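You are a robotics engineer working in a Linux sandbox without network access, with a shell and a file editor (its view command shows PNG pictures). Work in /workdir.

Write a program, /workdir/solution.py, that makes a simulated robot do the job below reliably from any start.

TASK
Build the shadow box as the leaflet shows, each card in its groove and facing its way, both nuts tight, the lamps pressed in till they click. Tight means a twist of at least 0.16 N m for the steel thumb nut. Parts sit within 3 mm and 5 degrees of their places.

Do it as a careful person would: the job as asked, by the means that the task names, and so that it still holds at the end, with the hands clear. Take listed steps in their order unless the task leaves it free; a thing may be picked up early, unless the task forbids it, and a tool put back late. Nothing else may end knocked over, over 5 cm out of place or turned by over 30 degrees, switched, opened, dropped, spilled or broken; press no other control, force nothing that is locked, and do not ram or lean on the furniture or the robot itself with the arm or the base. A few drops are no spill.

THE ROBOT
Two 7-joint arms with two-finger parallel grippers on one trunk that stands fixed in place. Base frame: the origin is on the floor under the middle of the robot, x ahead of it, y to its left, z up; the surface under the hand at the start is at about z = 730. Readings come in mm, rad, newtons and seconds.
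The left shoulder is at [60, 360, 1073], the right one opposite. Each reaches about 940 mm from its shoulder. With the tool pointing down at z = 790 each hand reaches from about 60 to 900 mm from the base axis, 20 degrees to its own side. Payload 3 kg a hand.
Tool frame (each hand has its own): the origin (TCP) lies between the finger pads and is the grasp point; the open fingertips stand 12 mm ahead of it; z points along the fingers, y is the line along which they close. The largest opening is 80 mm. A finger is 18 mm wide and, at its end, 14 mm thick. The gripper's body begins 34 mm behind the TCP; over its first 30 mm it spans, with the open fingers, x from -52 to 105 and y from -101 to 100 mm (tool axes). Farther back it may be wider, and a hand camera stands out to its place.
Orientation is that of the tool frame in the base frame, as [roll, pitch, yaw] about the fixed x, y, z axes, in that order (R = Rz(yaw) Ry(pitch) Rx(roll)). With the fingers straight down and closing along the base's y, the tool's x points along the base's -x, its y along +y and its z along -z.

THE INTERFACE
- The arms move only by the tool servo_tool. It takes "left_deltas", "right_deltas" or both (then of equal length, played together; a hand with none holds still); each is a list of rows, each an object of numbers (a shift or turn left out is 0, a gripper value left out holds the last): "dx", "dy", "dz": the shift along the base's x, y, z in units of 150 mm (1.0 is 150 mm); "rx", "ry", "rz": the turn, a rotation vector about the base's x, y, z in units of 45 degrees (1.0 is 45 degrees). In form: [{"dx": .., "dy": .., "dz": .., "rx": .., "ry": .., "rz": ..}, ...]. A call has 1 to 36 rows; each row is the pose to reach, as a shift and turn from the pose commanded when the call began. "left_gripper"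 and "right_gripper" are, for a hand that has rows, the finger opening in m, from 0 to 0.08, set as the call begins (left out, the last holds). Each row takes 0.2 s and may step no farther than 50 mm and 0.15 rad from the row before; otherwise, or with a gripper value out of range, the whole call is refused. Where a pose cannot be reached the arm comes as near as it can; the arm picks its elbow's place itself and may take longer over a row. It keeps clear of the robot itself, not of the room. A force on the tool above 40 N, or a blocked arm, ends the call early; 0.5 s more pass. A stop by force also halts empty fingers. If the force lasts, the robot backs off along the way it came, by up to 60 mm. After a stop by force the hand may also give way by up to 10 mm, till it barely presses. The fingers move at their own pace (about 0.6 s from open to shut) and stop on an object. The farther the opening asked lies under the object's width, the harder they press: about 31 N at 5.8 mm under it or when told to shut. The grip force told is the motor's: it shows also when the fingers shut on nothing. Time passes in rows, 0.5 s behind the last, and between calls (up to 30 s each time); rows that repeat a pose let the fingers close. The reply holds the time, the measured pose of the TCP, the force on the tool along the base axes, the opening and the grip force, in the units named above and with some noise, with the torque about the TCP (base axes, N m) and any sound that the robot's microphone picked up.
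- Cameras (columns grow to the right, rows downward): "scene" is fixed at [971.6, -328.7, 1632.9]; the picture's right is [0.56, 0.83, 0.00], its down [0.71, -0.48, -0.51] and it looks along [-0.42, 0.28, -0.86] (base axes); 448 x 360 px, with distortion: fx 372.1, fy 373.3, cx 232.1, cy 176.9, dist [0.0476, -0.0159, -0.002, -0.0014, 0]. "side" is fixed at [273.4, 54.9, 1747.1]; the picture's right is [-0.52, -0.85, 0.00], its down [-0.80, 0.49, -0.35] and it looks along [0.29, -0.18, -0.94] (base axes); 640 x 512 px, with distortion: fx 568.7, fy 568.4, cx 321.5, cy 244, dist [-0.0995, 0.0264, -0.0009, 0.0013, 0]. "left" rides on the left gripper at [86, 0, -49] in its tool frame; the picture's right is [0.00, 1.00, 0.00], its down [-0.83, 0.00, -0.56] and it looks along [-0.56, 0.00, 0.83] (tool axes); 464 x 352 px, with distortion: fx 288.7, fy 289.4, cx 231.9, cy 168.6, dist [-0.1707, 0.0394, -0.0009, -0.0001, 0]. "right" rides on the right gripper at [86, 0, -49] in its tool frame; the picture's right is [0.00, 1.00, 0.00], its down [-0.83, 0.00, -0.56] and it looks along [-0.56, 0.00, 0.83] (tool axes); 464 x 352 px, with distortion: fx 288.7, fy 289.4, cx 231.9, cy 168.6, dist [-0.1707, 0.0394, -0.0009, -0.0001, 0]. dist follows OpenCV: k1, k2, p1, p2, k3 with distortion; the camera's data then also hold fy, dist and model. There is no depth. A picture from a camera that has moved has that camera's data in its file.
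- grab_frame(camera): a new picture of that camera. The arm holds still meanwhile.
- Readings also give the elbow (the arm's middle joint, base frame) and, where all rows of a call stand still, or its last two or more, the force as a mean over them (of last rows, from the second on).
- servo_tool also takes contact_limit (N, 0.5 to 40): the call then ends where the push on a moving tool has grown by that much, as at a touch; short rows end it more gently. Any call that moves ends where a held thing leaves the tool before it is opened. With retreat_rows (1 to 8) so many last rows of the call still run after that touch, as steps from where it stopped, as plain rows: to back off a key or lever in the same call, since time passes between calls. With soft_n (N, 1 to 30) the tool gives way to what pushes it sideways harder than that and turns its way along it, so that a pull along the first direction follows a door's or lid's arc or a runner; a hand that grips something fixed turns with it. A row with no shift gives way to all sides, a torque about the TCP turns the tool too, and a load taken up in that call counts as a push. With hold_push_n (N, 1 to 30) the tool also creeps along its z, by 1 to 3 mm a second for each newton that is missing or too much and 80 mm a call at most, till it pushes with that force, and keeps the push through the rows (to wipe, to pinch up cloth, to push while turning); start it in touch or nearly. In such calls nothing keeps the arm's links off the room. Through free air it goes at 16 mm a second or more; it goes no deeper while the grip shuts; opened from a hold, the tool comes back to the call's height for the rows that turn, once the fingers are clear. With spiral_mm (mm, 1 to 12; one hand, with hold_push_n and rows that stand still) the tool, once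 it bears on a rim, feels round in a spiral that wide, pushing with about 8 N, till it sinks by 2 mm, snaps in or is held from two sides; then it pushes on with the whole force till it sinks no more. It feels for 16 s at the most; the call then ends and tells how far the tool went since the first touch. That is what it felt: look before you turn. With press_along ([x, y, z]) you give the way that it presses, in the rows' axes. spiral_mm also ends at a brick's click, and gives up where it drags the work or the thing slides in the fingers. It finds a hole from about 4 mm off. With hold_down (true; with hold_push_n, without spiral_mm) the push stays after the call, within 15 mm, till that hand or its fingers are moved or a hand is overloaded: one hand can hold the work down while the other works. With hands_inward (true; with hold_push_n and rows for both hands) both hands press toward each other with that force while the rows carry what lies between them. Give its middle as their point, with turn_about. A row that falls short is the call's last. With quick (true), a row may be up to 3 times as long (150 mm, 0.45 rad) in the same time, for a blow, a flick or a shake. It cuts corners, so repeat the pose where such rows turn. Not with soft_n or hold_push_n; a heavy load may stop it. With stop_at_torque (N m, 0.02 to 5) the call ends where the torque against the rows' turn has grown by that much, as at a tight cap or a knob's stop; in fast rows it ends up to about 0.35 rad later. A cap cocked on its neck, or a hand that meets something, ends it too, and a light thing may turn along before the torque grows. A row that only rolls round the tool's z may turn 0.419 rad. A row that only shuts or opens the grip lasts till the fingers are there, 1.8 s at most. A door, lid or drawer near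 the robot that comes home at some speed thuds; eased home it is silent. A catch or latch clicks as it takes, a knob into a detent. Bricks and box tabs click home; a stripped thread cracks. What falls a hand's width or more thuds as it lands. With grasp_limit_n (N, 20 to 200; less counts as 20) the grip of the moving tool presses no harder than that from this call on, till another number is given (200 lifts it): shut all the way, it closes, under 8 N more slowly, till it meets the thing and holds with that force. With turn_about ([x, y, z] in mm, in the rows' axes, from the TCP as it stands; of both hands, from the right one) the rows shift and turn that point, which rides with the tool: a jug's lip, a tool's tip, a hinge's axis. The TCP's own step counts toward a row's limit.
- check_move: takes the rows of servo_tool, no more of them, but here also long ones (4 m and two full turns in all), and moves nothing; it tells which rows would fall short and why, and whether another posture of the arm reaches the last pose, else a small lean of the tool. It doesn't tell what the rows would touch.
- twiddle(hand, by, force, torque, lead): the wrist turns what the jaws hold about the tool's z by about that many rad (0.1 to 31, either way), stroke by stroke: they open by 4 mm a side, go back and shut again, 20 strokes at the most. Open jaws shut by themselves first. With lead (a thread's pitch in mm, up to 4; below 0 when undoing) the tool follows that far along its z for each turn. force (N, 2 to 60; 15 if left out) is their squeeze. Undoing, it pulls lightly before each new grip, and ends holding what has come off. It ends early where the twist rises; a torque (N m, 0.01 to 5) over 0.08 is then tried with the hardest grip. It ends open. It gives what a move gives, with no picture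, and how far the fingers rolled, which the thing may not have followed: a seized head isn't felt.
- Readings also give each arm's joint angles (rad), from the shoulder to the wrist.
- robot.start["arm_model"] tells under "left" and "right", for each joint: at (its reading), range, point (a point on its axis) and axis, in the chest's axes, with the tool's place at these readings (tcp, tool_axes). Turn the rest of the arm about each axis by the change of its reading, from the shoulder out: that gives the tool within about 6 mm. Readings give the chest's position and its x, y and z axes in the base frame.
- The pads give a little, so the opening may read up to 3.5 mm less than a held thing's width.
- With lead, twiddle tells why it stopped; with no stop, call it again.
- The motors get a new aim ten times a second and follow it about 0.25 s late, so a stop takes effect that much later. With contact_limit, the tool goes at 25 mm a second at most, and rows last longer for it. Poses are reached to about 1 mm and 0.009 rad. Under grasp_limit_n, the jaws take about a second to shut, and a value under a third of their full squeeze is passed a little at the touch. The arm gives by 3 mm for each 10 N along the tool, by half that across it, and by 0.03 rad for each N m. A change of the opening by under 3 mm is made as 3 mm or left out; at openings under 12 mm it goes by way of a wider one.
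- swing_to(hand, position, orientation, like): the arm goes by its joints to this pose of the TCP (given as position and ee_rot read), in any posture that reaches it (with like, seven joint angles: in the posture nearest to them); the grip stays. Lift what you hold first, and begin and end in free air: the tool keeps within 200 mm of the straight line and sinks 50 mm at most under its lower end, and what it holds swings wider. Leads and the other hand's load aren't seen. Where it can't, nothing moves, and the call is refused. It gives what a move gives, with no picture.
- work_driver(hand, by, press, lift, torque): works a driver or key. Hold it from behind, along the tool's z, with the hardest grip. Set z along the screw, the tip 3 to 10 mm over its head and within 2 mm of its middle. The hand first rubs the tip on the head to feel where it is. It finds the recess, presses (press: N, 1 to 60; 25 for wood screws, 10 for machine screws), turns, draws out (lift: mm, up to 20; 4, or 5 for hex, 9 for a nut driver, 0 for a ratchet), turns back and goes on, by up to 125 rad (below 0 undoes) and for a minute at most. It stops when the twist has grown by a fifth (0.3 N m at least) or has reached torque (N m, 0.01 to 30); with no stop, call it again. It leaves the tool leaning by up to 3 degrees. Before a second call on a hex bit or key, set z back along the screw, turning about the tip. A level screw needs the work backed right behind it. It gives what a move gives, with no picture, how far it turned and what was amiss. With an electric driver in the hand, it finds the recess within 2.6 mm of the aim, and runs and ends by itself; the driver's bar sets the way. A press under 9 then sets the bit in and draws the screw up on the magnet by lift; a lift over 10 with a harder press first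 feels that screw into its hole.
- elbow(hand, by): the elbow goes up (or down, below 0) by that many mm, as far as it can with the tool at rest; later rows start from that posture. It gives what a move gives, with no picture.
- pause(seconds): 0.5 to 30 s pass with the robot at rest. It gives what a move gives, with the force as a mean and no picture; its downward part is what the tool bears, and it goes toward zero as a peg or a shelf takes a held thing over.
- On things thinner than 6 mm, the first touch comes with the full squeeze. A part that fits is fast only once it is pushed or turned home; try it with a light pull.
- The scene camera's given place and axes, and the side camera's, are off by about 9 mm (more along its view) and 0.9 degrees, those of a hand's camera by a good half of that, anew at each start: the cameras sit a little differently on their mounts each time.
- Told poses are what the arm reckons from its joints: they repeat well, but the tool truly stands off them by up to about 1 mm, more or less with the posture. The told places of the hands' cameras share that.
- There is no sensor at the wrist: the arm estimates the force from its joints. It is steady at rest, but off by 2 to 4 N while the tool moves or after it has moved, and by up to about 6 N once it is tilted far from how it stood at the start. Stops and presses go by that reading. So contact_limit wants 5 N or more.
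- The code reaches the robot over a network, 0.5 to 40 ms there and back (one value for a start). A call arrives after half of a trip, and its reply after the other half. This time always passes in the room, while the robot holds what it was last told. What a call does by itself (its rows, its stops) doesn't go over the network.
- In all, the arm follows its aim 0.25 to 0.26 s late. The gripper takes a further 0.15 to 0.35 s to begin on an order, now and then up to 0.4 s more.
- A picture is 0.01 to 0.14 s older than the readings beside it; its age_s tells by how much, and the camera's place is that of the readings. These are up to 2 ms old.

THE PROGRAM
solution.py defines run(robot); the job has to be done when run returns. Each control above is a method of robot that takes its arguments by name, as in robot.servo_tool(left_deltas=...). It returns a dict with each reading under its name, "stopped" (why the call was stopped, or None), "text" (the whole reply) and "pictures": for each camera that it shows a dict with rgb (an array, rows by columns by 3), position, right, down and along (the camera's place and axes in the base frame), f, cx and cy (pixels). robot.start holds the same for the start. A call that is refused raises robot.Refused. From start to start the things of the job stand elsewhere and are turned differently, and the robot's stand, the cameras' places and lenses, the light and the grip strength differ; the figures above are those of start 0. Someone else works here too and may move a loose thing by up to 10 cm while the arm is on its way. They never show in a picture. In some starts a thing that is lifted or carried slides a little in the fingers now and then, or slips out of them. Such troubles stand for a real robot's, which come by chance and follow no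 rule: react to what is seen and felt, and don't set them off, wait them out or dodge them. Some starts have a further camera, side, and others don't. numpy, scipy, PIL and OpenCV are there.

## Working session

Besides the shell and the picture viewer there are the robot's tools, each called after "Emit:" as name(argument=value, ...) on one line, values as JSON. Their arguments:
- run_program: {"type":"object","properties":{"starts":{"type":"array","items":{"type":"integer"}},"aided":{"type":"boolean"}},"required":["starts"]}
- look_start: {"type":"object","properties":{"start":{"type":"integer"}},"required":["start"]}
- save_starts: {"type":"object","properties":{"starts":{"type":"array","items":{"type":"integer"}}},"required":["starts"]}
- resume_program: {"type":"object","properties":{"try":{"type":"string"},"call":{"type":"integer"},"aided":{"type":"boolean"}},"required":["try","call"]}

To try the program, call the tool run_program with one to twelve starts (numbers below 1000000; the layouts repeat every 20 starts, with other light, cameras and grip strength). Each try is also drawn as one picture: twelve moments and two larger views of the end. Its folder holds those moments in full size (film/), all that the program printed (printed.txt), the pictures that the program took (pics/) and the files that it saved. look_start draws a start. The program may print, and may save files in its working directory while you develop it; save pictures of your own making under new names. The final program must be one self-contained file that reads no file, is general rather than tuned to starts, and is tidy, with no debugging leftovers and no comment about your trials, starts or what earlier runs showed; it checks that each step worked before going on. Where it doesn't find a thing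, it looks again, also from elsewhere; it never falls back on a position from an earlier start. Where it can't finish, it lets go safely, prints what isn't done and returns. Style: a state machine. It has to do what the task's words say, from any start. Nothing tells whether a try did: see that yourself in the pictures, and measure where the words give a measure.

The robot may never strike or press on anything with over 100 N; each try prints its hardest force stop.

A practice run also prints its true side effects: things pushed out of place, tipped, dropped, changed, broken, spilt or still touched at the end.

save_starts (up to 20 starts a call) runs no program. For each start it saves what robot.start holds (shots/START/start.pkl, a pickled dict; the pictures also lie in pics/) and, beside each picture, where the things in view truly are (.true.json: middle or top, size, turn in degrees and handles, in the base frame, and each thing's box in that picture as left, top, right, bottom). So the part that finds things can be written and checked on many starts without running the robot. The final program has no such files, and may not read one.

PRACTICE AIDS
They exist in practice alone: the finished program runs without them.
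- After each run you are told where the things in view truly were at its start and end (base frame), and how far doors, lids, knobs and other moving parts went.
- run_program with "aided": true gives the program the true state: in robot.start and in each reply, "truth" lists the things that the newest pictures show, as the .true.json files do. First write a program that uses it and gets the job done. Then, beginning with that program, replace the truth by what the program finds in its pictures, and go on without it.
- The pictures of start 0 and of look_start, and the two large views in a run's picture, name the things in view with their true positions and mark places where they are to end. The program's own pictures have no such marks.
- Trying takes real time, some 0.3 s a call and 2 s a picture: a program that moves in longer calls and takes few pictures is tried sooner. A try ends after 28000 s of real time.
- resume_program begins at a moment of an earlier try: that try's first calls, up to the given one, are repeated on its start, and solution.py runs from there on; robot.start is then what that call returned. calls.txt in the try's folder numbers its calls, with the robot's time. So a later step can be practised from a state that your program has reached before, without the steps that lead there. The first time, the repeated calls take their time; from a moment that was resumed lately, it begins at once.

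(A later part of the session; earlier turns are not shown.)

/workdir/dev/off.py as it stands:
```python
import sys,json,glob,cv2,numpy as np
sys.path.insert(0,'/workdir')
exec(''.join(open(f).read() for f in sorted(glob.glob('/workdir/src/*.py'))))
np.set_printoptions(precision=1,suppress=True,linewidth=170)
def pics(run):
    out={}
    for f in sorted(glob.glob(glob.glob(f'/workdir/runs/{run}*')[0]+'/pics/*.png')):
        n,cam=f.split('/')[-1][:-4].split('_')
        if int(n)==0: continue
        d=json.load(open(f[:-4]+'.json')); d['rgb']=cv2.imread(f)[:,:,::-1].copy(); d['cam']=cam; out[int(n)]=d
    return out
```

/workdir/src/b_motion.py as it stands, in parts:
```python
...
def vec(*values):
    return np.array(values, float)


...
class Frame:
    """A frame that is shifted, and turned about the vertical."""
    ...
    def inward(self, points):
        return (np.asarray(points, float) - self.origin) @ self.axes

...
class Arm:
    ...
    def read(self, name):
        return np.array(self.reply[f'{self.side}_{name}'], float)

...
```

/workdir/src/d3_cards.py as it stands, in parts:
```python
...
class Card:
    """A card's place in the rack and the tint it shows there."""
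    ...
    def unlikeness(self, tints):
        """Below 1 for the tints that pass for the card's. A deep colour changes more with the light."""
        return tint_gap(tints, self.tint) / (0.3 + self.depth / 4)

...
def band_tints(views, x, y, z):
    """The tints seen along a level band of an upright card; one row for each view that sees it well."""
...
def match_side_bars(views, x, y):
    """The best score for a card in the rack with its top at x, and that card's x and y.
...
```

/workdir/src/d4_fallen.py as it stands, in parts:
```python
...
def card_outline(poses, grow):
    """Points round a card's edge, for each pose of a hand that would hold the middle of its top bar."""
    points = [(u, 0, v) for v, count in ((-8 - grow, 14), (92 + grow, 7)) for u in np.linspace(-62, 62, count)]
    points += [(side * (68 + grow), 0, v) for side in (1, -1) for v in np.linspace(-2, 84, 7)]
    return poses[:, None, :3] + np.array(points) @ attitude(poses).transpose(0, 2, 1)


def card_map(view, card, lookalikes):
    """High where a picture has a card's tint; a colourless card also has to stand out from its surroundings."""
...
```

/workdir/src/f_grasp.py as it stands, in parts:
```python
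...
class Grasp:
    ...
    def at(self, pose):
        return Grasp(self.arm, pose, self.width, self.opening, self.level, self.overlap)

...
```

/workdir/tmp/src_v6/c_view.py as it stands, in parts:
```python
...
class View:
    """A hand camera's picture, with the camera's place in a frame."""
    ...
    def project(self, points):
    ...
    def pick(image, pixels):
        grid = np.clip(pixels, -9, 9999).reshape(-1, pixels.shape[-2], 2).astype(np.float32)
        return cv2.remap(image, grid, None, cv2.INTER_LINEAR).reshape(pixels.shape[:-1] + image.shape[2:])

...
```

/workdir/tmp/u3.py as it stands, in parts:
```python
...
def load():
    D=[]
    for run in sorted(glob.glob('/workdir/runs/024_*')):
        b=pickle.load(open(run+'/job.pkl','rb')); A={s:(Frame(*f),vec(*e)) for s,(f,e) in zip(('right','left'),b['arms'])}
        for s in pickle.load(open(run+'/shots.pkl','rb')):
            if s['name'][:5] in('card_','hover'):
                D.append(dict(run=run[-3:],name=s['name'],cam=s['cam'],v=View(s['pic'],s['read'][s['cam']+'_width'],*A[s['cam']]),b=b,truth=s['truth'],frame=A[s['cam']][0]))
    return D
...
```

Emit:
run_program(starts=[100,101,102,103,105,106,108,109,111,112,115,119], aided=true)

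```text
start 100: the program ran to its end; ended at 766 s after 523 calls; force stops 0; side effects: none; picture: runs/034_start100/film.png
truly, at the start (base frame, mm): clear pane middle [675.0, 160.0, 789.0], turned -90.0 degrees; white scene card middle [567.0, 160.0, 789.0], turned -90.0 degrees; red scene card middle [495.0, 160.0, 789.0], turned -90.0 degrees; green scene card middle [711.0, 160.0, 789.0], turned -90.0 degrees; teal scene card middle [603.0, 160.0, 789.0], turned -90.0 degrees; grey scene card middle [531.0, 160.0, 789.0], turned -90.0 degrees; gold scene card middle [639.0, 160.0, 789.0], turned -90.0 degrees; blue scene card middle [747.0, 160.0, 789.0], turned -90.0 degrees; shadow box lid middle [668.0, -305.0, 751.0], turned 5.0 degrees; steel thumb nut middle [508.0, -328.0, 745.0], turned -26.0 degrees; push-in lamp middle [747.0, -115.0, 750.0], turned 135.0 degrees; steel thumb nut middle [499.0, -65.0, 745.0], turned -123.0 degrees; push-in lamp middle [472.0, -270.0, 750.0], turned -122.0 degrees; gift tray middle [617.0, -545.0, 742.0], turned -90.0 degrees; orange peg stamp middle [804.0, -412.0, 758.0], turned -90.0 degrees; green peg stamp middle [804.0, -465.0, 758.0], turned -90.0 degrees
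truly, at the end (base frame, mm): clear pane middle [592.0, -49.0, 870.0], turned -88.0 degrees; white scene card middle [567.0, 160.0, 789.0], turned -90.0 degrees; red scene card middle [495.0, 160.0, 789.0], turned -90.0 degrees; green scene card middle [711.0, 160.0, 789.0], turned -90.0 degrees; teal scene card middle [603.0, 160.0, 789.0], turned -90.0 degrees; grey scene card middle [531.0, 160.0, 789.0], turned -90.0 degrees; gold scene card middle [639.0, 160.0, 789.0], turned -90.0 degrees; blue scene card middle [747.0, 160.0, 789.0], turned -90.0 degrees; shadow box lid middle [668.0, -305.0, 751.0], turned 5.0 degrees; steel thumb nut middle [508.0, -328.0, 745.0], turned -26.0 degrees; push-in lamp middle [650.0, -181.0, 750.0], turned -162.0 degrees; steel thumb nut middle [499.0, -65.0, 745.0], turned -123.0 degrees; push-in lamp middle [471.0, -270.0, 750.0], turned 176.0 degrees; folded green t-shirt middle [618.0, -568.0, 744.0], turned -91.0 degrees; gift tray middle [617.0, -545.0, 742.0], turned -90.0 degrees
insert_card: DROP pane left f=0.99
take_card: the fingers stand 0.0 mm apart on a thing of 2 mm
take_card: the fingers stand 0.0 mm apart on a thing of 2 mm
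take_card: the fingers stand 0.0 mm apart on a thing of 2 mm
take_card: the fingers stand 0.0 mm apart on a thing of 2 mm
take_card: the fingers stand 0.0 mm apart on a thing of 2 mm
take_card: the fingers stand 0.0 mm apart on a thing of 2 mm
take_card: the fingers stand 0.0 mm apart on a thing of 2 mm
take_card: the fingers stand 0.0 mm apart on a thing of 2 mm
take_card: the fingers stand 0.0 mm apart on a thing of 2 mm
Not done: pane, blue card, gold card, grey card, teal card, green card, red card, white card, lid, right nut, left nut, left lamp, right lamp

start 101: the program ran to its end; ended at 621 s after 427 calls; force stops 0; side effects: none; picture: runs/034_start101/film.png
truly, at the start (base frame, mm): clear pane middle [525.0, 160.0, 789.0], turned -90.0 degrees; white scene card middle [417.0, 160.0, 789.0], turned -90.0 degrees; red scene card middle [345.0, 160.0, 789.0], turned -90.0 degrees; green scene card middle [561.0, 160.0, 789.0], turned -90.0 degrees; teal scene card middle [453.0, 160.0, 789.0], turned -90.0 degrees; grey scene card middle [381.0, 160.0, 789.0], turned -90.0 degrees; gold scene card middle [489.0, 160.0, 789.0], turned -90.0 degrees; blue scene card middle [597.0, 160.0, 789.0], turned -90.0 degrees; shadow box lid middle [548.0, -270.0, 751.0], turned -90.0 degrees; steel thumb nut middle [324.0, -285.0, 745.0], turned -98.0 degrees; push-in lamp middle [369.0, -158.0, 750.0], turned -9.0 degrees; steel thumb nut middle [379.0, -59.0, 745.0], turned 3.0 degrees; push-in lamp middle [367.0, -303.0, 750.0], turned -24.0 degrees; shadow box case middle [488.0, -55.0, 803.0], turned -90.0 degrees; shadow box leaflet middle [756.0, -55.0, 872.0], turned -90.0 degrees; orange peg stamp middle [654.0, -412.0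, 758.0], turned -90.0 degrees
truly, at the end (base frame, mm): clear pane middle [525.0, 160.0, 789.0], turned -90.0 degrees; white scene card middle [455.0, 87.0, 799.0], turned -60.0 degrees; red scene card middle [345.0, 160.0, 789.0], turned -90.0 degrees; green scene card middle [561.0, 160.0, 789.0], turned -90.0 degrees; teal scene card middle [454.0, 160.0, 789.0], turned -90.0 degrees; grey scene card middle [381.0, 160.0, 789.0], turned -90.0 degrees; gold scene card middle [490.0, 160.0, 789.0], turned -90.0 degrees; blue scene card middle [597.0, 160.0, 789.0], turned -90.0 degrees; shadow box lid middle [548.0, -270.0, 751.0], turned -90.0 degrees; steel thumb nut middle [324.0, -285.0, 745.0], turned -98.0 degrees; push-in lamp middle [369.0, -158.0, 750.0], turned -9.0 degrees; steel thumb nut middle [379.0, -59.0, 745.0], turned 3.0 degrees; push-in lamp middle [367.0, -303.0, 750.0], turned -24.0 degrees; folded green t-shirt middle [467.0, -568.0, 744.0], turned -91.0 degrees; gift tray middle [467.0, -545.0, 742.0], turned -90.0 degrees; purple peg stamp middle [654.0, -518.0, 758.0], turned -90.0 degrees
HEARD 78 119.1 thud
insert_card: DROP white card right f=0.36
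take_card: the fingers stand 0.0 mm apart on a thing of 2 mm
 found (([-34.9, 143.5,  60.6]), ([118.7, -23.9,  42.5])) true white card [([-34.0, 143.0, 61.0], -60.0, 45)]
rescue_card: there is no room to take the fallen card
take_card: the fingers stand 0.0 mm apart on a thing of 2 mm
take_card: the fingers stand 0.0 mm apart on a thing of 2 mm
take_card: the fingers stand 0.0 mm apart on a thing of 2 mm
take_card: the fingers stand 0.0 mm apart on a thing of 2 mm
take_card: the fingers stand 0.0 mm apart on a thing of 2 mm
take_card: the fingers stand 0.0 mm apart on a thing of 2 mm
take_card: the fingers stand 0.0 mm apart on a thing of 2 mm
Not done: white card, pane, blue card, gold card, grey card, teal card, green card, red card, lid, right nut, left nut, left lamp, right lamp

start 102: the program ran to its end; ended at 674 s after 453 calls; force stops 0; side effects: none; picture: runs/034_start102/film.png
truly, at the start (base frame, mm): clear pane middle [475.0, 210.0, 789.0], turned -90.0 degrees; white scene card middle [367.0, 210.0, 789.0], turned -90.0 degrees; red scene card middle [295.0, 210.0, 789.0], turned -90.0 degrees; green scene card middle [511.0, 210.0, 789.0], turned -90.0 degrees; teal scene card middle [403.0, 210.0, 789.0], turned -90.0 degrees; grey scene card middle [331.0, 210.0, 789.0], turned -90.0 degrees; gold scene card middle [439.0, 210.0, 789.0], turned -90.0 degrees; blue scene card middle [547.0, 210.0, 789.0], turned -90.0 degrees; shadow box lid middle [498.0, -220.0, 751.0], turned -90.0 degrees; steel thumb nut middle [274.0, -210.0, 745.0], turned 167.0 degrees; push-in lamp middle [283.0, -290.0, 750.0], turned -139.0 degrees; steel thumb nut middle [268.0, 63.0, 745.0], turned 30.0 degrees; push-in lamp middle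 [355.0, -266.0, 750.0], turned 134.0 degrees; orange peg stamp middle [604.0, -362.0, 758.0], turned -90.0 degrees; green peg stamp middle [604.0, -415.0, 758.0], turned -90.0 degrees; shadow box leaflet middle [706.0, -5.0, 872.0], turned -90.0 degrees
truly, at the end (base frame, mm): clear pane middle [446.0, 191.0, 808.0], turned -95.0 degrees; white scene card middle [367.0, 210.0, 789.0], turned -90.0 degrees; red scene card middle [295.0, 210.0, 789.0], turned -90.0 degrees; green scene card middle [511.0, 210.0, 789.0], turned -90.0 degrees; teal scene card middle [403.0, 210.0, 789.0], turned -90.0 degrees; grey scene card middle [331.0, 210.0, 789.0], turned -90.0 degrees; gold scene card middle [438.0, 210.0, 789.0], turned -90.0 degrees; blue scene card middle [547.0, 210.0, 789.0], turned -90.0 degrees; shadow box lid middle [498.0, -220.0, 751.0], turned -90.0 degrees; steel thumb nut middle [274.0, -210.0, 745.0], turned 167.0 degrees; push-in lamp middle [283.0, -290.0, 750.0], turned -121.0 degrees; steel thumb nut middle [268.0, 63.0, 745.0], turned 30.0 degrees; push-in lamp middle [355.0, -266.0, 750.0], turned -172.0 degrees; folded green t-shirt middle [418.0, -518.0, 744.0], turned -91.0 degrees; gift tray middle [417.0, -495.0, 742.0], turned -90.0 degrees; red peg stamp middle [604.0, -521.0, 758.0], turned -90.0 degrees
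HEARD 76 113.5 thud
insert_card: DROP pane right f=0.24
take_card: the fingers stand 0.0 mm apart on a thing of 2 mm
take_card: the fingers stand 0.0 mm apart on a thing of 2 mm
take_card: the fingers stand 0.0 mm apart on a thing of 2 mm
take_card: the fingers stand 0.0 mm apart on a thing of 2 mm
take_card: the fingers stand 0.0 mm apart on a thing of 2 mm
take_card: the fingers stand 0.0 mm apart on a thing of 2 mm
take_card: the fingers stand 0.0 mm apart on a thing of 2 mm
take_card: the fingers stand 0.0 mm apart on a thing of 2 mm
take_card: the fingers stand 0.0 mm apart on a thing of 2 mm
Not done: pane, blue card, gold card, grey card, teal card, green card, red card, white card, lid, right nut, left nut, left lamp, right lamp

start 103: the program ran to its end; ended at 701 s after 451 calls; force stops 0; side effects: none; picture: runs/034_start103/film.png
truly, at the start (base frame, mm): clear pane middle [575.0, 160.0, 789.0], turned -90.0 degrees; white scene card middle [467.0, 160.0, 789.0], turned -90.0 degrees; red scene card middle [395.0, 160.0, 789.0], turned -90.0 degrees; green scene card middle [611.0, 160.0, 789.0], turned -90.0 degrees; teal scene card middle [503.0, 160.0, 789.0], turned -90.0 degrees; grey scene card middle [431.0, 160.0, 789.0], turned -90.0 degrees; gold scene card middle [539.0, 160.0, 789.0], turned -90.0 degrees; blue scene card middle [647.0, 160.0, 789.0], turned -90.0 degrees; shadow box lid middle [598.0, -270.0, 751.0], turned -90.0 degrees; steel thumb nut middle [369.0, -213.0, 745.0], turned 142.0 degrees; push-in lamp middle [485.0, -299.0, 750.0], turned -15.0 degrees; steel thumb nut middle [379.0, -99.0, 745.0], turned -11.0 degrees; push-in lamp middle [471.0, -336.0, 750.0], turned 100.0 degrees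; shadow box case middle [538.0, -55.0, 803.0], turned -90.0 degrees; orange peg stamp middle [704.0, -412.0, 758.0], turned -90.0 degrees
truly, at the end (base frame, mm): clear pane middle [551.0, 147.0, 805.0], turned -97.0 degrees; white scene card middle [467.0, 160.0, 789.0], turned -90.0 degrees; red scene card middle [395.0, 160.0, 789.0], turned -90.0 degrees; green scene card middle [611.0, 160.0, 789.0], turned -90.0 degrees; teal scene card middle [503.0, 160.0, 789.0], turned -90.0 degrees; grey scene card middle [431.0, 160.0, 789.0], turned -90.0 degrees; gold scene card middle [538.0, 160.0, 789.0], turned -90.0 degrees; blue scene card middle [647.0, 160.0, 789.0], turned -90.0 degrees; shadow box lid middle [598.0, -270.0, 751.0], turned -90.0 degrees; steel thumb nut middle [369.0, -213.0, 745.0], turned 142.0 degrees; push-in lamp middle [486.0, -297.0, 750.0], turned 71.0 degrees; steel thumb nut middle [379.0, -99.0, 745.0], turned -11.0 degrees; push-in lamp middle [472.0, -336.0, 750.0], turned 9.0 degrees; folded green t-shirt middle [518.0, -568.0, 744.0], turned -91.0 degrees; gift tray middle [517.0, -545.0, 742.0], turned -90.0 degrees; purple peg stamp middle [704.0, -518.0, 758.0], turned -90.0 degrees
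HEARD 79 124.5 thud
insert_card: DROP pane right f=0.31
take_card: the fingers stand 0.0 mm apart on a thing of 2 mm
take_card: the fingers stand 0.0 mm apart on a thing of 2 mm
take_card: the fingers stand 0.0 mm apart on a thing of 2 mm
take_card: the fingers stand 0.0 mm apart on a thing of 2 mm
take_card: the fingers stand 0.0 mm apart on a thing of 2 mm
take_card: the fingers stand 0.0 mm apart on a thing of 2 mm
take_card: the fingers stand 0.0 mm apart on a thing of 2 mm
take_card: the fingers stand 0.0 mm apart on a thing of 2 mm
take_card: the fingers stand 0.0 mm apart on a thing of 2 mm
Not done: pane, blue card, gold card, grey card, teal card, green card, red card, white card, lid, right nut, left nut, left lamp, right lamp

start 105: the program ran to its end; ended at 797 s after 511 calls; force stops 0; side effects: none; picture: runs/034_start105/film.png
truly, at the start (base frame, mm): clear pane middle [575.0, 260.0, 789.0], turned -90.0 degrees; white scene card middle [467.0, 260.0, 789.0], turned -90.0 degrees; red scene card middle [395.0, 260.0, 789.0], turned -90.0 degrees; green scene card middle [611.0, 260.0, 789.0], turned -90.0 degrees; teal scene card middle [503.0, 260.0, 789.0], turned -90.0 degrees; grey scene card middle [431.0, 260.0, 789.0], turned -90.0 degrees; gold scene card middle [539.0, 260.0, 789.0], turned -90.0 degrees; blue scene card middle [647.0, 260.0, 789.0], turned -90.0 degrees; shadow box lid middle [598.0, -170.0, 751.0], turned -90.0 degrees; steel thumb nut middle [407.0, -56.0, 745.0], turned 66.0 degrees; push-in lamp middle [683.0, 1.0, 750.0], turned 31.0 degrees; steel thumb nut middle [368.0, -159.0, 745.0], turned -46.0 degrees; push-in lamp middle [470.0, -95.0, 750.0], turned -18.0 degrees; shadow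 box case middle [538.0, 45.0, 803.0], turned -90.0 degrees; shadow box project board middle [627.0, 45.0, 749.0], turned -90.0 degrees
truly, at the end (base frame, mm): clear pane middle [575.0, 260.0, 789.0], turned -90.0 degrees; white scene card middle [468.0, 260.0, 789.0], turned -90.0 degrees; red scene card middle [395.0, 261.0, 789.0], turned -90.0 degrees; green scene card middle [611.0, 260.0, 789.0], turned -90.0 degrees; teal scene card middle [503.0, 260.0, 789.0], turned -90.0 degrees; grey scene card middle [462.0, 233.0, 810.0], turned -85.0 degrees; gold scene card middle [545.0, 236.0, 789.0], turned -90.0 degrees; blue scene card middle [647.0, 260.0, 789.0], turned -90.0 degrees; shadow box lid middle [593.0, -210.0, 751.0], turned -4.0 degrees; steel thumb nut middle [407.0, -56.0, 745.0], turned 66.0 degrees; push-in lamp middle [661.0, -76.0, 750.0], turned -135.0 degrees; steel thumb nut middle [368.0, -159.0, 745.0], turned -46.0 degrees; push-in lamp middle [471.0, -93.0, 750.0], turned 71.0 degrees; folded green t-shirt middle [517.0, -468.0, 744.0], turned -91.0 degrees; gift tray middle [517.0, -445.0, 742.0], turned -90.0 degrees; blue peg stamp middle [704.0, -524.0, 758.0], turned -90.0 degrees
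HEARD 132 217.3 thud
insert_card: DROP gold card right f=0.24
DONE gold card [([7.0, 189.0, 50.0], -90.0, 8)]
HEARD 145 233.0 thud
insert_card: DROP grey card right f=0.12
take_card: the fingers stand 0.0 mm apart on a thing of 2 mm
take_card: the fingers stand 0.0 mm apart on a thing of 2 mm
take_card: the fingers stand 0.0 mm apart on a thing of 2 mm
take_card: the fingers stand 0.0 mm apart on a thing of 2 mm
take_card: the fingers stand 0.0 mm apart on a thing of 2 mm
take_card: the fingers stand 0.0 mm apart on a thing of 2 mm
take_card: the fingers stand 0.0 mm apart on a thing of 2 mm
take_card: the fingers stand 0.0 mm apart on a thing of 2 mm
take_card: the fingers stand 0.0 mm apart on a thing of 2 mm
Not done: grey card, teal card, green card, red card, white card, pane, blue card, lid, right nut, left nut, left lamp, right lamp

start 106: the program ran to its end; ended at 318 s after 223 calls; force stops 0; side effects: none; picture: runs/034_start106/film.png
truly, at the start (base frame, mm): clear pane middle [525.0, 210.0, 789.0], turned -90.0 degrees; white scene card middle [417.0, 210.0, 789.0], turned -90.0 degrees; red scene card middle [345.0, 210.0, 789.0], turned -90.0 degrees; green scene card middle [561.0, 210.0, 789.0], turned -90.0 degrees; teal scene card middle [453.0, 210.0, 789.0], turned -90.0 degrees; grey scene card middle [381.0, 210.0, 789.0], turned -90.0 degrees; gold scene card middle [489.0, 210.0, 789.0], turned -90.0 degrees; blue scene card middle [597.0, 210.0, 789.0], turned -90.0 degrees; shadow box lid middle [548.0, -220.0, 751.0], turned -90.0 degrees; steel thumb nut middle [346.0, -220.0, 745.0], turned -21.0 degrees; push-in lamp middle [380.0, 52.0, 750.0], turned -137.0 degrees; steel thumb nut middle [605.0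, -106.0, 745.0], turned 63.0 degrees; push-in lamp middle [428.0, -227.0, 750.0], turned 134.0 degrees; orange peg stamp middle [654.0, -362.0, 758.0], turned -90.0 degrees; green peg stamp middle [654.0, -415.0, 758.0], turned -90.0 degrees; purple peg stamp middle [654.0, -468.0, 758.0], turned -90.0 degrees
truly, at the end (base frame, mm): clear pane middle [525.0, 210.0, 789.0], turned -90.0 degrees; white scene card middle [417.0, 210.0, 789.0], turned -90.0 degrees; red scene card middle [345.0, 210.0, 789.0], turned -90.0 degrees; green scene card middle [606.0, 112.0, 800.0], turned -101.0 degrees; teal scene card middle [480.0, -4.0, 799.0], turned -90.0 degrees; grey scene card middle [381.0, 210.0, 789.0], turned -90.0 degrees; gold scene card middle [489.0, 210.0, 789.0], turned -90.0 degrees; blue scene card middle [598.0, 210.0, 789.0], turned -90.0 degrees; shadow box lid middle [548.0, -220.0, 751.0], turned -90.0 degrees; steel thumb nut middle [346.0, -220.0, 745.0], turned -21.0 degrees; push-in lamp middle [381.0, 51.0, 750.0], turned -47.0 degrees; steel thumb nut middle [605.0, -106.0, 745.0], turned 63.0 degrees; push-in lamp middle [430.0, -226.0, 750.0], turned 46.0 degrees; shadow box leaflet middle [756.0, -5.0, 872.0], turned -90.0 degrees; shadow box case middle [488.0, -5.0, 803.0], turned -90.0 degrees; shadow box project board middle [577.0, -5.0, 749.0], turned -90.0 degrees
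insert_card: DROP teal card right f=0.82
 found (([ -6.9,   7.5, 128.3]), ([ 87.4, -42.1,   6.6])) true teal card [([-6.0, 7.0, 126.0], -92.0, 41)]
DONE teal card [([-7.0, 1.0, 59.0], -90.0, 0)]
insert_card: DROP green card left f=0.42
 found (([119.3, 115.8,  61.4]), ([ 79.4, -21.7, -40.2])) true green card [([120.0, 117.0, 60.0], -101.0, 136)]
rescue_card: there is no room to take the fallen card
 found False true green card [([120.0, 117.0, 60.0], -101.0, 136)]

start 108: the program ran to its end; ended at 1021 s after 660 calls; force stops 0; side effects: none; picture: runs/034_start108/film.png
truly, at the start (base frame, mm): clear pane middle [475.0, 310.0, 789.0], turned -90.0 degrees; white scene card middle [367.0, 310.0, 789.0], turned -90.0 degrees; red scene card middle [295.0, 310.0, 789.0], turned -90.0 degrees; green scene card middle [511.0, 310.0, 789.0], turned -90.0 degrees; teal scene card middle [403.0, 310.0, 789.0], turned -90.0 degrees; grey scene card middle [331.0, 310.0, 789.0], turned -90.0 degrees; gold scene card middle [439.0, 310.0, 789.0], turned -90.0 degrees; blue scene card middle [547.0, 310.0, 789.0], turned -90.0 degrees; shadow box lid middle [498.0, -120.0, 751.0], turned -90.0 degrees; steel thumb nut middle [331.0, -9.0, 745.0], turned 174.0 degrees; push-in lamp middle [394.0, -37.0, 750.0], turned -59.0 degrees; steel thumb nut middle [280.0, 99.0, 745.0], turned -169.0 degrees; push-in lamp middle [300.0, -166.0, 750.0], turned 102.0 degrees; shadow box leaflet middle [706.0, 95.0, 872.0], turned -90.0 degrees; shadow box case middle [438.0, 95.0, 803.0], turned -90.0 degrees; shadow box project board middle [527.0, 95.0, 749.0], turned -90.0 degrees
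truly, at the end (base frame, mm): clear pane middle [475.0, 310.0, 789.0], turned -90.0 degrees; white scene card middle [393.0, 291.0, 806.0], turned -62.0 degrees; red scene card middle [402.0, 96.0, 799.0], turned -90.0 degrees; green scene card middle [417.0, 95.0, 799.0], turned -90.0 degrees; teal scene card middle [404.0, 310.0, 789.0], turned -90.0 degrees; grey scene card middle [332.0, 310.0, 789.0], turned -90.0 degrees; gold scene card middle [439.0, 310.0, 789.0], turned -90.0 degrees; blue scene card middle [547.0, 310.0, 789.0], turned -90.0 degrees; shadow box lid middle [498.0, -120.0, 751.0], turned -90.0 degrees; steel thumb nut middle [331.0, -9.0, 745.0], turned 174.0 degrees; push-in lamp middle [396.0, -36.0, 750.0], turned 29.0 degrees; steel thumb nut middle [280.0, 99.0, 745.0], turned -169.0 degrees; push-in lamp middle [302.0, -166.0, 750.0], turned 13.0 degrees; folded green t-shirt middle [417.0, -418.0, 744.0], turned -91.0 degrees; yellow peg stamp middle [604.0, -527.0, 758.0], turned -90.0 degrees; blue peg stamp middle [604.0, -474.0, 758.0], turned -90.0 degrees
insert_card: DROP green card left f=0.81
 found (([ -5.3,  15.2, 127.8]), ([ 88.5, -44.5, -12.9])) true green card [([-4.0, 18.0, 127.0], -91.0, 46)]
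DONE green card [([-20.0, 2.0, 60.0], -90.0, 0)]
HEARD 169 263.4 thud
insert_card: DROP red card right f=0.08
take_card: the fingers stand 0.0 mm apart on a thing of 2 mm
 found (([-121.7,  211.5,   63.6]), ([97.4, 16.4, 23.1])) true red card [([-121.0, 213.0, 63.0], -83.0, 28)]
DONE red card [([-35.0, 3.0, 60.0], -90.0, 0)]
insert_card: DROP white card right f=0.27
take_card: the fingers stand 0.0 mm apart on a thing of 2 mm
take_card: the fingers stand 0.0 mm apart on a thing of 2 mm
take_card: the fingers stand 0.0 mm apart on a thing of 2 mm
take_card: the fingers stand 0.0 mm apart on a thing of 2 mm
take_card: the fingers stand 0.0 mm apart on a thing of 2 mm
take_card: the fingers stand 0.0 mm apart on a thing of 2 mm
take_card: the fingers stand 0.0 mm apart on a thing of 2 mm
take_card: the fingers stand 0.0 mm apart on a thing of 2 mm
take_card: the fingers stand 0.0 mm apart on a thing of 2 mm
Not done: white card, pane, blue card, gold card, grey card, teal card, lid, right nut, left nut, left lamp, right lamp

start 109: the program ran to its end; ended at 1206 s after 842 calls; force stops 0; side effects: none; picture: runs/034_start109/film.png
truly, at the start (base frame, mm): clear pane middle [575.0, 260.0, 789.0], turned -90.0 degrees; white scene card middle [467.0, 260.0, 789.0], turned -90.0 degrees; red scene card middle [395.0, 260.0, 789.0], turned -90.0 degrees; green scene card middle [611.0, 260.0, 789.0], turned -90.0 degrees; teal scene card middle [503.0, 260.0, 789.0], turned -90.0 degrees; grey scene card middle [431.0, 260.0, 789.0], turned -90.0 degrees; gold scene card middle [539.0, 260.0, 789.0], turned -90.0 degrees; blue scene card middle [647.0, 260.0, 789.0], turned -90.0 degrees; shadow box lid middle [580.0, -194.0, 751.0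], turned -4.0 degrees; steel thumb nut middle [425.0, -75.0, 745.0], turned -9.0 degrees; push-in lamp middle [369.0, 139.0, 750.0], turned -78.0 degrees; steel thumb nut middle [601.0, -76.0, 745.0], turned 52.0 degrees; push-in lamp middle [380.0, -94.0, 750.0], turned -119.0 degrees; shadow box case middle [538.0, 45.0, 803.0], turned -90.0 degrees; shadow box project board middle [627.0, 45.0, 749.0], turned -90.0 degrees
truly, at the end (base frame, mm): clear pane middle [575.0, 260.0, 789.0], turned -90.0 degrees; white scene card middle [467.0, 260.0, 789.0], turned -90.0 degrees; red scene card middle [395.0, 260.0, 789.0], turned -90.0 degrees; green scene card middle [611.0, 262.0, 789.0], turned -90.0 degrees; teal scene card middle [511.0, 46.0, 851.0], turned -56.0 degrees; grey scene card middle [431.0, 260.0, 789.0], turned -90.0 degrees; gold scene card middle [539.0, 260.0, 789.0], turned -90.0 degrees; blue scene card middle [647.0, 260.0, 789.0], turned -90.0 degrees; shadow box lid middle [580.0, -194.0, 751.0], turned -4.0 degrees; steel thumb nut middle [425.0, -75.0, 745.0], turned -9.0 degrees; push-in lamp middle [371.0, 139.0, 750.0], turned 10.0 degrees; steel thumb nut middle [601.0, -76.0, 745.0], turned 52.0 degrees; push-in lamp middle [381.0, -95.0, 750.0], turned -33.0 degrees; folded green t-shirt middle [517.0, -468.0, 744.0], turned -91.0 degrees; gift tray middle [517.0, -445.0, 742.0], turned -90.0 degrees; blue peg stamp middle [704.0, -524.0, 758.0], turned -90.0 degrees
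insert_card: DROP teal card right f=0.86
DONE teal card [([-7.0, 3.0, 126.0], -91.0, 36)]
HEARD 97 147.9 thud
insert_card: DROP green card left f=0.15
 found (([ 40.6, 189.1,  72.2]), ([ 79.2,  23.4, -11.4])) true green card [([40.0, 187.0, 71.0], -101.0, 26)]
insert_card: what is held does not go down to its place
insert_card: what is held does not go down to its place
insert_card: what is held does not go down to its place
insert_card: what is held does not go down to its place
insert_card: what is held does not go down to its place
insert_card: what is held does not go down to its place
insert_card: what is held does not go down to its place
insert_card: what is held does not go down to its place
insert_card: what is held does not go down to its place
Not done: green card, red card, white card, pane, blue card, gold card, grey card, lid, right nut, left nut, left lamp, right lamp

start 111: the program ran to its end; ended at 759 s after 497 calls; force stops 0; side effects: none; picture: runs/034_start111/film.png
truly, at the start (base frame, mm): clear pane middle [525.0, 110.0, 789.0], turned -90.0 degrees; white scene card middle [417.0, 110.0, 789.0], turned -90.0 degrees; red scene card middle [345.0, 110.0, 789.0], turned -90.0 degrees; green scene card middle [561.0, 110.0, 789.0], turned -90.0 degrees; teal scene card middle [453.0, 110.0, 789.0], turned -90.0 degrees; grey scene card middle [381.0, 110.0, 789.0], turned -90.0 degrees; gold scene card middle [489.0, 110.0, 789.0], turned -90.0 degrees; blue scene card middle [597.0, 110.0, 789.0], turned -90.0 degrees; shadow box lid middle [548.0, -320.0, 751.0], turned -90.0 degrees; steel thumb nut middle [619.0, -158.0, 745.0], turned 79.0 degrees; push-in lamp middle [327.0, -300.0, 750.0], turned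 -87.0 degrees; steel thumb nut middle [371.0, -22.0, 745.0], turned -178.0 degrees; push-in lamp middle [424.0, -293.0, 750.0], turned 175.0 degrees; shadow box case middle [488.0, -105.0, 803.0], turned -90.0 degrees; orange peg stamp middle [654.0, -462.0, 758.0], turned -90.0 degrees; shadow box leaflet middle [756.0, -105.0, 872.0], turned -90.0 degrees
truly, at the end (base frame, mm): clear pane middle [525.0, 110.0, 789.0], turned -90.0 degrees; white scene card middle [416.0, 110.0, 789.0], turned -90.0 degrees; red scene card middle [345.0, 109.0, 789.0], turned -90.0 degrees; green scene card middle [561.0, 110.0, 789.0], turned -90.0 degrees; teal scene card middle [454.0, 110.0, 789.0], turned -90.0 degrees; grey scene card middle [437.0, 110.0, 811.0], turned 64.0 degrees; gold scene card middle [489.0, 110.0, 789.0], turned -90.0 degrees; blue scene card middle [597.0, 110.0, 789.0], turned -90.0 degrees; shadow box lid middle [552.0, -354.0, 751.0], turned 0.0 degrees; steel thumb nut middle [522.0, -250.0, 745.0], turned 59.0 degrees; push-in lamp middle [329.0, -300.0, 750.0], turned 0.0 degrees; steel thumb nut middle [371.0, -22.0, 745.0], turned -178.0 degrees; push-in lamp middle [424.0, -291.0, 750.0], turned 91.0 degrees; gift tray middle [467.0, -595.0, 742.0], turned -90.0 degrees; folded green t-shirt middle [468.0, -618.0, 744.0], turned -91.0 degrees; green peg stamp middle [654.0, -515.0, 758.0], turned -90.0 degrees
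insert_card: DROP grey card right f=0.40
take_card: the fingers met something on their way down
take_card: the fingers met something on their way down
take_card: the fingers met something on their way down
take_card: the fingers met something on their way down
take_card: the fingers met something on their way down
take_card: the fingers met something on their way down
take_card: the fingers met something on their way down
take_card: the fingers met something on their way down
take_card: the fingers met something on their way down
Not done: grey card, teal card, green card, red card, white card, pane, blue card, gold card, lid, right nut, left nut, left lamp, right lamp

start 112: the program ran to its end; ended at 1075 s after 714 calls; force stops 0; side effects: none; picture: runs/034_start112/film.png
truly, at the start (base frame, mm): clear pane middle [575.0, 210.0, 789.0], turned -90.0 degrees; white scene card middle [467.0, 210.0, 789.0], turned -90.0 degrees; red scene card middle [395.0, 210.0, 789.0], turned -90.0 degrees; green scene card middle [611.0, 210.0, 789.0], turned -90.0 degrees; teal scene card middle [503.0, 210.0, 789.0], turned -90.0 degrees; grey scene card middle [431.0, 210.0, 789.0], turned -90.0 degrees; gold scene card middle [539.0, 210.0, 789.0], turned -90.0 degrees; blue scene card middle [647.0, 210.0, 789.0], turned -90.0 degrees; shadow box lid middle [598.0, -220.0, 751.0], turned -90.0 degrees; steel thumb nut middle [492.0, -226.0, 745.0], turned -96.0 degrees; push-in lamp middle [374.0, -91.0, 750.0], turned 138.0 degrees; steel thumb nut middle [428.0, -143.0, 745.0], turned 111.0 degrees; push-in lamp middle [369.0, -35.0, 750.0], turned -170.0 degrees; shadow box case middle [538.0, -5.0, 803.0], turned -90.0 degrees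; orange peg stamp middle [704.0, -362.0, 758.0], turned -90.0 degrees; shadow box project board middle [627.0, -5.0, 749.0], turned -90.0 degrees
truly, at the end (base frame, mm): clear pane middle [575.0, 210.0, 789.0], turned -90.0 degrees; white scene card middle [497.0, -13.0, 816.0], turned 180.0 degrees; red scene card middle [504.0, -4.0, 799.0], turned -90.0 degrees; green scene card middle [517.0, -5.0, 799.0], turned -90.0 degrees; teal scene card middle [532.0, -5.0, 799.0], turned -90.0 degrees; grey scene card middle [431.0, 210.0, 789.0], turned -90.0 degrees; gold scene card middle [539.0, 210.0, 789.0], turned -90.0 degrees; blue scene card middle [647.0, 210.0, 789.0], turned -90.0 degrees; shadow box lid middle [598.0, -220.0, 751.0], turned -90.0 degrees; steel thumb nut middle [492.0, -226.0, 745.0], turned -96.0 degrees; push-in lamp middle [373.0, -92.0, 750.0], turned -130.0 degrees; steel thumb nut middle [428.0, -143.0, 745.0], turned 111.0 degrees; push-in lamp middle [369.0, -35.0, 750.0], turned -92.0 degrees; folded green t-shirt middle [517.0, -518.0, 744.0], turned -91.0 degrees; gift tray middle [517.0, -495.0, 742.0], turned -90.0 degrees; red peg stamp middle [704.0, -521.0, 758.0], turned -90.0 degrees
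insert_card: DROP teal card right f=0.32
 found (([-57.6, 186.4,  72.9]), ([ 55.3,  47. , -43.3])) true teal card [([-60.0, 186.0, 74.0], -125.0, 61)]
DONE teal card [([-7.0, -1.0, 60.0], -90.0, 0)]
insert_card: DROP green card left f=0.94
 found (([ -9. ,  11.9, 127.8]), ([102.5, -42.4, -18.6])) true green card [([-10.0, 11.0, 127.0], -77.0, 46)]
DONE green card [([-22.0, 0.0, 60.0], -90.0, 0)]
insert_card: DROP red card right f=0.99
 found (([-49.9,  10.1, 128.2]), ([ 86.4, -45.9,   8.1])) true red card [([-51.0, 11.0, 128.0], -93.0, 46)]
DONE red card [([-35.0, -0.0, 60.0], -90.0, 0)]
insert_card: DROP white card left f=0.84
take_card: the fingers stand 0.0 mm apart on a thing of 2 mm
take_card: the fingers stand 0.0 mm apart on a thing of 2 mm
take_card: the fingers stand 0.0 mm apart on a thing of 2 mm
take_card: the fingers stand 0.0 mm apart on a thing of 2 mm
take_card: the fingers stand 0.0 mm apart on a thing of 2 mm
take_card: the fingers stand 0.0 mm apart on a thing of 2 mm
take_card: the fingers stand 0.0 mm apart on a thing of 2 mm
take_card: the fingers stand 0.0 mm apart on a thing of 2 mm
take_card: the fingers stand 0.0 mm apart on a thing of 2 mm
Not done: white card, pane, blue card, gold card, grey card, lid, right nut, left nut, left lamp, right lamp

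start 115: the program ran to its end; ended at 1082 s after 709 calls; force stops 0; side effects: none; picture: runs/034_start115/film.png
truly, at the start (base frame, mm): clear pane middle [625.0, 310.0, 789.0], turned -90.0 degrees; white scene card middle [517.0, 310.0, 789.0], turned -90.0 degrees; red scene card middle [445.0, 310.0, 789.0], turned -90.0 degrees; green scene card middle [661.0, 310.0, 789.0], turned -90.0 degrees; teal scene card middle [553.0, 310.0, 789.0], turned -90.0 degrees; grey scene card middle [481.0, 310.0, 789.0], turned -90.0 degrees; gold scene card middle [589.0, 310.0, 789.0], turned -90.0 degrees; blue scene card middle [697.0, 310.0, 789.0], turned -90.0 degrees; shadow box lid middle [648.0, -120.0, 751.0], turned -90.0 degrees; steel thumb nut middle [423.0, -33.0, 745.0], turned -179.0 degrees; push-in lamp middle [543.0, -172.0, 750.0], turned 168.0 degrees; steel thumb nut middle [695.0, 64.0, 745.0], turned 31.0 degrees; push-in lamp middle [423.0, 99.0, 750.0], turned -112.0 degrees; shadow box case middle [588.0, 95.0, 803.0], turned -90.0 degrees; shadow box project board middle [677.0, 95.0, 749.0], turned -90.0 degrees
truly, at the end (base frame, mm): clear pane middle [594.0, 290.0, 808.0], turned -94.0 degrees; white scene card middle [540.0, 94.0, 799.0], turned -90.0 degrees; red scene card middle [445.0, 309.0, 789.0], turned -90.0 degrees; green scene card middle [661.0, 310.0, 789.0], turned -90.0 degrees; teal scene card middle [553.0, 310.0, 789.0], turned -90.0 degrees; grey scene card middle [481.0, 310.0, 789.0], turned -90.0 degrees; gold scene card middle [588.0, 310.0, 789.0], turned -90.0 degrees; blue scene card middle [697.0, 310.0, 789.0], turned -90.0 degrees; shadow box lid middle [671.0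, -154.0, 751.0], turned 0.0 degrees; steel thumb nut middle [423.0, -33.0, 745.0], turned -179.0 degrees; push-in lamp middle [544.0, -171.0, 750.0], turned 82.0 degrees; steel thumb nut middle [611.0, -37.0, 745.0], turned 14.0 degrees; push-in lamp middle [424.0, 98.0, 750.0], turned -23.0 degrees; folded green t-shirt middle [568.0, -418.0, 744.0], turned -91.0 degrees; gift tray middle [567.0, -395.0, 742.0], turned -90.0 degrees
HEARD 147 228.9 thud
insert_card: DROP white card left f=0.28
take_card: the fingers stand 0.0 mm apart on a thing of 2 mm
take_card: the fingers stand 0.0 mm apart on a thing of 2 mm
 found (([-46.7, 198.4,  68.8]), ([97.9, 18.1, 22.6])) true white card [([-49.0, 198.0, 66.0], -83.0, 28)]
DONE white card [([-50.0, -2.0, 60.0], -90.0, 0)]
HEARD 327 502.4 thud
insert_card: DROP pane left f=0.15
take_card: the fingers stand 0.0 mm apart on a thing of 2 mm
take_card: the fingers stand 0.0 mm apart on a thing of 2 mm
take_card: the fingers stand 0.0 mm apart on a thing of 2 mm
take_card: the fingers stand 0.0 mm apart on a thing of 2 mm
take_card: the fingers stand 0.0 mm apart on a thing of 2 mm
take_card: the fingers stand 0.0 mm apart on a thing of 2 mm
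take_card: the fingers stand 0.0 mm apart on a thing of 2 mm
take_card: the fingers stand 0.0 mm apart on a thing of 2 mm
take_card: the fingers stand 0.0 mm apart on a thing of 2 mm
Not done: pane, blue card, gold card, grey card, teal card, green card, red card, lid, right nut, left nut, left lamp, right lamp

start 119: the program ran to its end; ended at 793 s after 525 calls; force stops 0; side effects: none; picture: runs/034_start119/film.png
truly, at the start (base frame, mm): clear pane middle [625.0, 210.0, 789.0], turned -90.0 degrees; white scene card middle [517.0, 210.0, 789.0], turned -90.0 degrees; red scene card middle [445.0, 210.0, 789.0], turned -90.0 degrees; green scene card middle [661.0, 210.0, 789.0], turned -90.0 degrees; teal scene card middle [553.0, 210.0, 789.0], turned -90.0 degrees; grey scene card middle [481.0, 210.0, 789.0], turned -90.0 degrees; gold scene card middle [589.0, 210.0, 789.0], turned -90.0 degrees; blue scene card middle [697.0, 210.0, 789.0], turned -90.0 degrees; shadow box lid middle [648.0, -220.0, 751.0], turned -90.0 degrees; steel thumb nut middle [417.0, 23.0, 745.0], turned 139.0 degrees; push-in lamp middle [447.0, -170.0, 750.0], turned -118.0 degrees; steel thumb nut middle [446.0, -290.0, 745.0], turned 123.0 degrees; push-in lamp middle [464.0, -56.0, 750.0], turned 65.0 degrees; shadow box case middle [588.0, -5.0, 803.0], turned -90.0 degrees; shadow box project board middle [677.0, -5.0, 749.0], turned -90.0 degrees; shadow box leaflet middle [856.0, -5.0, 872.0], turned -90.0 degrees
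truly, at the end (base frame, mm): clear pane middle [625.0, 210.0, 789.0], turned -90.0 degrees; white scene card middle [512.0, 110.0, 811.0], turned -90.0 degrees; red scene card middle [445.0, 210.0, 789.0], turned -90.0 degrees; green scene card middle [661.0, 210.0, 789.0], turned -90.0 degrees; teal scene card middle [553.0, 210.0, 789.0], turned -90.0 degrees; grey scene card middle [481.0, 210.0, 789.0], turned -90.0 degrees; gold scene card middle [589.0, 210.0, 789.0], turned -90.0 degrees; blue scene card middle [697.0, 210.0, 789.0], turned -90.0 degrees; shadow box lid middle [648.0, -220.0, 751.0], turned -90.0 degrees; steel thumb nut middle [417.0, 23.0, 745.0], turned 139.0 degrees; push-in lamp middle [445.0, -169.0, 750.0], turned 153.0 degrees; steel thumb nut middle [446.0, -290.0, 745.0], turned 123.0 degrees; push-in lamp middle [463.0, -55.0, 750.0], turned 154.0 degrees; folded green t-shirt middle [568.0, -518.0, 744.0], turned -91.0 degrees; gift tray middle [567.0, -495.0, 742.0], turned -90.0 degrees
insert_card: DROP white card right f=0.17
insert_card: the card sticks in its groove
insert_card: the card sticks in its groove
take_card: the fingers stand 0.0 mm apart on a thing of 2 mm
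take_card: the fingers stand 0.0 mm apart on a thing of 2 mm
take_card: the fingers stand 0.0 mm apart on a thing of 2 mm
take_card: the fingers stand 0.0 mm apart on a thing of 2 mm
take_card: the fingers stand 0.0 mm apart on a thing of 2 mm
take_card: the fingers stand 0.0 mm apart on a thing of 2 mm
take_card: the fingers stand 0.0 mm apart on a thing of 2 mm
Not done: white card, pane, blue card, gold card, grey card, teal card, green card, red card, lid, right nut, left nut, left lamp, right lamp
```

```bash
cd /workdir; cat > tmp/v15.py <<'E'
import os; os.environ['OMP_NUM_THREADS']='1'; os.environ['OPENBLAS_NUM_THREADS']='1'
exec(open('/workdir/dev/off.py').read())
import pickle
rows=[]
for run in sorted(glob.glob('/workdir/runs/034_*')):
    S=pickle.load(open(run+'/shots.pkl','rb')); ST=pickle.load(open(run+'/states.pkl','rb'))
    seen=collections.Counter()
    for a,b in zip(ST,ST[1:]):
        if a['state']!='check_slot': continue
        B=a['blob']; ss=[s for s in S if a['n']<s['n']<=b['n']]
        if not ss: continue
        k=int(ss[0]['cam']=='left'); F=Frame(*B['arms'][k][0]); e=vec(*B['arms'][k][1]); name=B['card']
        x,t,y=B['cards'][name]; c=Card(x,vec(*t)); c.y=y
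        T=[u for s in S if s['n']<=b['n'] for u in s['truth'] if name.split()[0] in u['name'] and u['size'][1]==2][-1]; at=F.inward(T['centre'])
        present=abs(at[0]-x)<4 and abs(at[2]-50)<3 and T['tilt']<8
        seen[name,k,present]+=1
        if seen[name,k,present]>1: continue
        V=[View(s['pic'],80,F,e) for s in ss]
        sc,xx,yy=max(match_side_bars(V,x+l,215) for l in range(-4,5))
        M=[card_map(v,c,[]) for v in V]; P=vec(xx,yy,92,90,0,0)[None]
        o=np.mean([View.pick(m,v.project(card_outline(P,-4)))[0,:14].mean()-View.pick(m,v.project(card_outline(P,4)))[0,:14].mean() for v,m in zip(V,M)])
        rows.append((present,name,run[-3:],'lr'[1-k],round(float(sc/len(V)),2),round(float(o),2),np.round(c.unlikeness(band_tints(V,xx,yy,93)).astype(float),1).tolist(),at.round().tolist(),T['tilt']))
for r in sorted(rows): print(*r)
E
python3 tmp/v15.py
```

```text
False green card 106 l 0.23 0.0 [1.7, 1.7, 1.9] [120.0, 117.0, 61.0] 136
False green card 106 r 0.19 -0.0 [1.7, 1.7] [120.0, 117.0, 60.0] 136
False green card 108 l 0.22 0.0 [1.7, 1.7, 2.0] [-4.0, 17.0, 127.0] 46
False green card 109 l 0.22 0.0 [1.8, 1.7, 2.1] [40.0, 187.0, 71.0] 26
False green card 112 l 0.18 0.0 [1.7, 1.7, 2.0] [-11.0, 11.0, 127.0] 46
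False grey card 105 l 0.29 -0.02 [0.5, 0.4, 0.2] [-75.0, 186.0, 72.0] 26
False grey card 105 r 0.2 -0.01 [0.6, 0.5, 0.5] [-76.0, 186.0, 71.0] 26
False grey card 111 l 0.32 -0.13 [0.4, 0.7, 0.5] [-52.0, 214.0, 71.0] 128
False grey card 111 r 0.28 -0.05 [0.4, 0.4, 0.9] [-52.0, 214.0, 71.0] 128
False pane 100 l 0.18 -0.02 [0.4, 0.4, 3.1] [-45.0, 6.0, 131.0] 36
False pane 100 r 0.3 0.01 [0.5, 0.6] [-45.0, 6.0, 132.0] 36
False pane 102 l 0.2 -0.04 [0.3, 0.4, 3.0] [7.0, 195.0, 68.0] 25
False pane 102 r 0.16 -0.03 [0.7, 1.0, 3.5] [7.0, 195.0, 69.0] 25
False pane 103 l 0.19 -0.06 [0.2, 0.4, 3.3] [14.0, 203.0, 66.0] 29
False pane 103 r 0.2 0.01 [0.4, 0.5, 3.7] [7.0, 192.0, 70.0] 25
False pane 115 l 0.21 -0.04 [0.3, 0.3, 3.3] [5.0, 194.0, 69.0] 23
False pane 115 r 0.3 0.04 [0.3, 0.5] [4.0, 194.0, 69.0] 23
False red card 108 l 0.09 0.07 [0.5, 0.5, 1.2] [-121.0, 212.0, 63.0] 28
False red card 108 r 0.22 0.01 [0.3, 0.4, 0.4] [-121.0, 213.0, 63.0] 28
False red card 112 r 0.23 0.0 [1.7, 1.7, 1.8] [-51.0, 11.0, 128.0] 46
False teal card 106 r 0.27 -0.0 [2.0, 2.0, 1.9] [-6.0, 7.0, 126.0] 41
False teal card 112 r 0.25 0.0 [2.1, 2.0, 1.9] [-60.0, 186.0, 74.0] 61
False white card 101 l 0.15 0.05 [0.2, 0.3, 3.9] [-34.0, 143.0, 60.0] 45
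False white card 101 r 0.13 0.06 [0.6, 0.6, 0.7] [-34.0, 143.0, 61.0] 45
False white card 108 l 0.12 -0.02 [0.3, 4.2, 0.4] [-44.0, 197.0, 67.0] 32
False white card 108 r 0.15 -0.08 [0.3, 0.2, 3.9] [-44.0, 198.0, 67.0] 32
False white card 112 l 0.3 0.01 [0.2, 0.2, 0.3] [-43.0, -9.0, 77.0] 90
False white card 115 l 0.2 0.07 [0.2, 0.3, 3.7] [-48.0, 198.0, 66.0] 28
False white card 115 r 0.18 0.16 [0.2, 0.8, 0.7] [-49.0, 198.0, 66.0] 28
False white card 119 l 0.11 -0.06 [0.2, 0.2, 4.2] [-77.0, 112.0, 72.0] 23
False white card 119 r 0.14 -0.13 [0.7, 0.7, 2.3] [-64.0, 190.0, 71.0] 21
True green card 108 l 0.79 0.87 [0.2, 0.2, 0.1] [74.0, 216.0, 50.0] 0
True green card 109 l 0.75 0.82 [0.2, 0.1, 0.1] [73.0, 214.0, 50.0] 0
True green card 109 r 0.51 0.7 [0.2, 0.2, 0.2] [73.0, 214.0, 50.0] 0
True green card 112 l 0.74 0.97 [0.1, 0.1, 0.1] [71.0, 214.0, 50.0] 0
True red card 100 r 0.75 0.95 [0.3, 0.2, 0.2] [-142.0, 214.0, 51.0] 0
True red card 105 r 0.75 0.75 [0.2, 0.2, 0.3] [-143.0, 214.0, 50.0] 0
True red card 108 r 0.59 0.56 [0.2, 0.2, 0.2] [-142.0, 216.0, 50.0] 0
True red card 111 r 0.7 0.9 [0.2, 0.2, 0.2] [-145.0, 213.0, 49.0] 1
True red card 112 r 0.78 0.94 [0.3, 0.3, 0.3] [-145.0, 215.0, 50.0] 0
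True red card 115 r 0.71 0.85 [0.4, 0.3, 0.3] [-145.0, 214.0, 50.0] 0
True teal card 106 r 0.72 0.89 [0.3, 0.3, 0.2] [-33.0, 213.0, 49.0] 0
True teal card 112 l 0.72 0.98 [0.3, 0.1, 0.0] [-37.0, 214.0, 50.0] 0
True white card 115 l 0.35 0.29 [0.2, 0.2, 0.2] [-73.0, 217.0, 50.0] 1
True white card 119 l 0.27 -0.1 [0.1, 0.3, 0.3] [-72.0, 161.0, 50.0] 0
```

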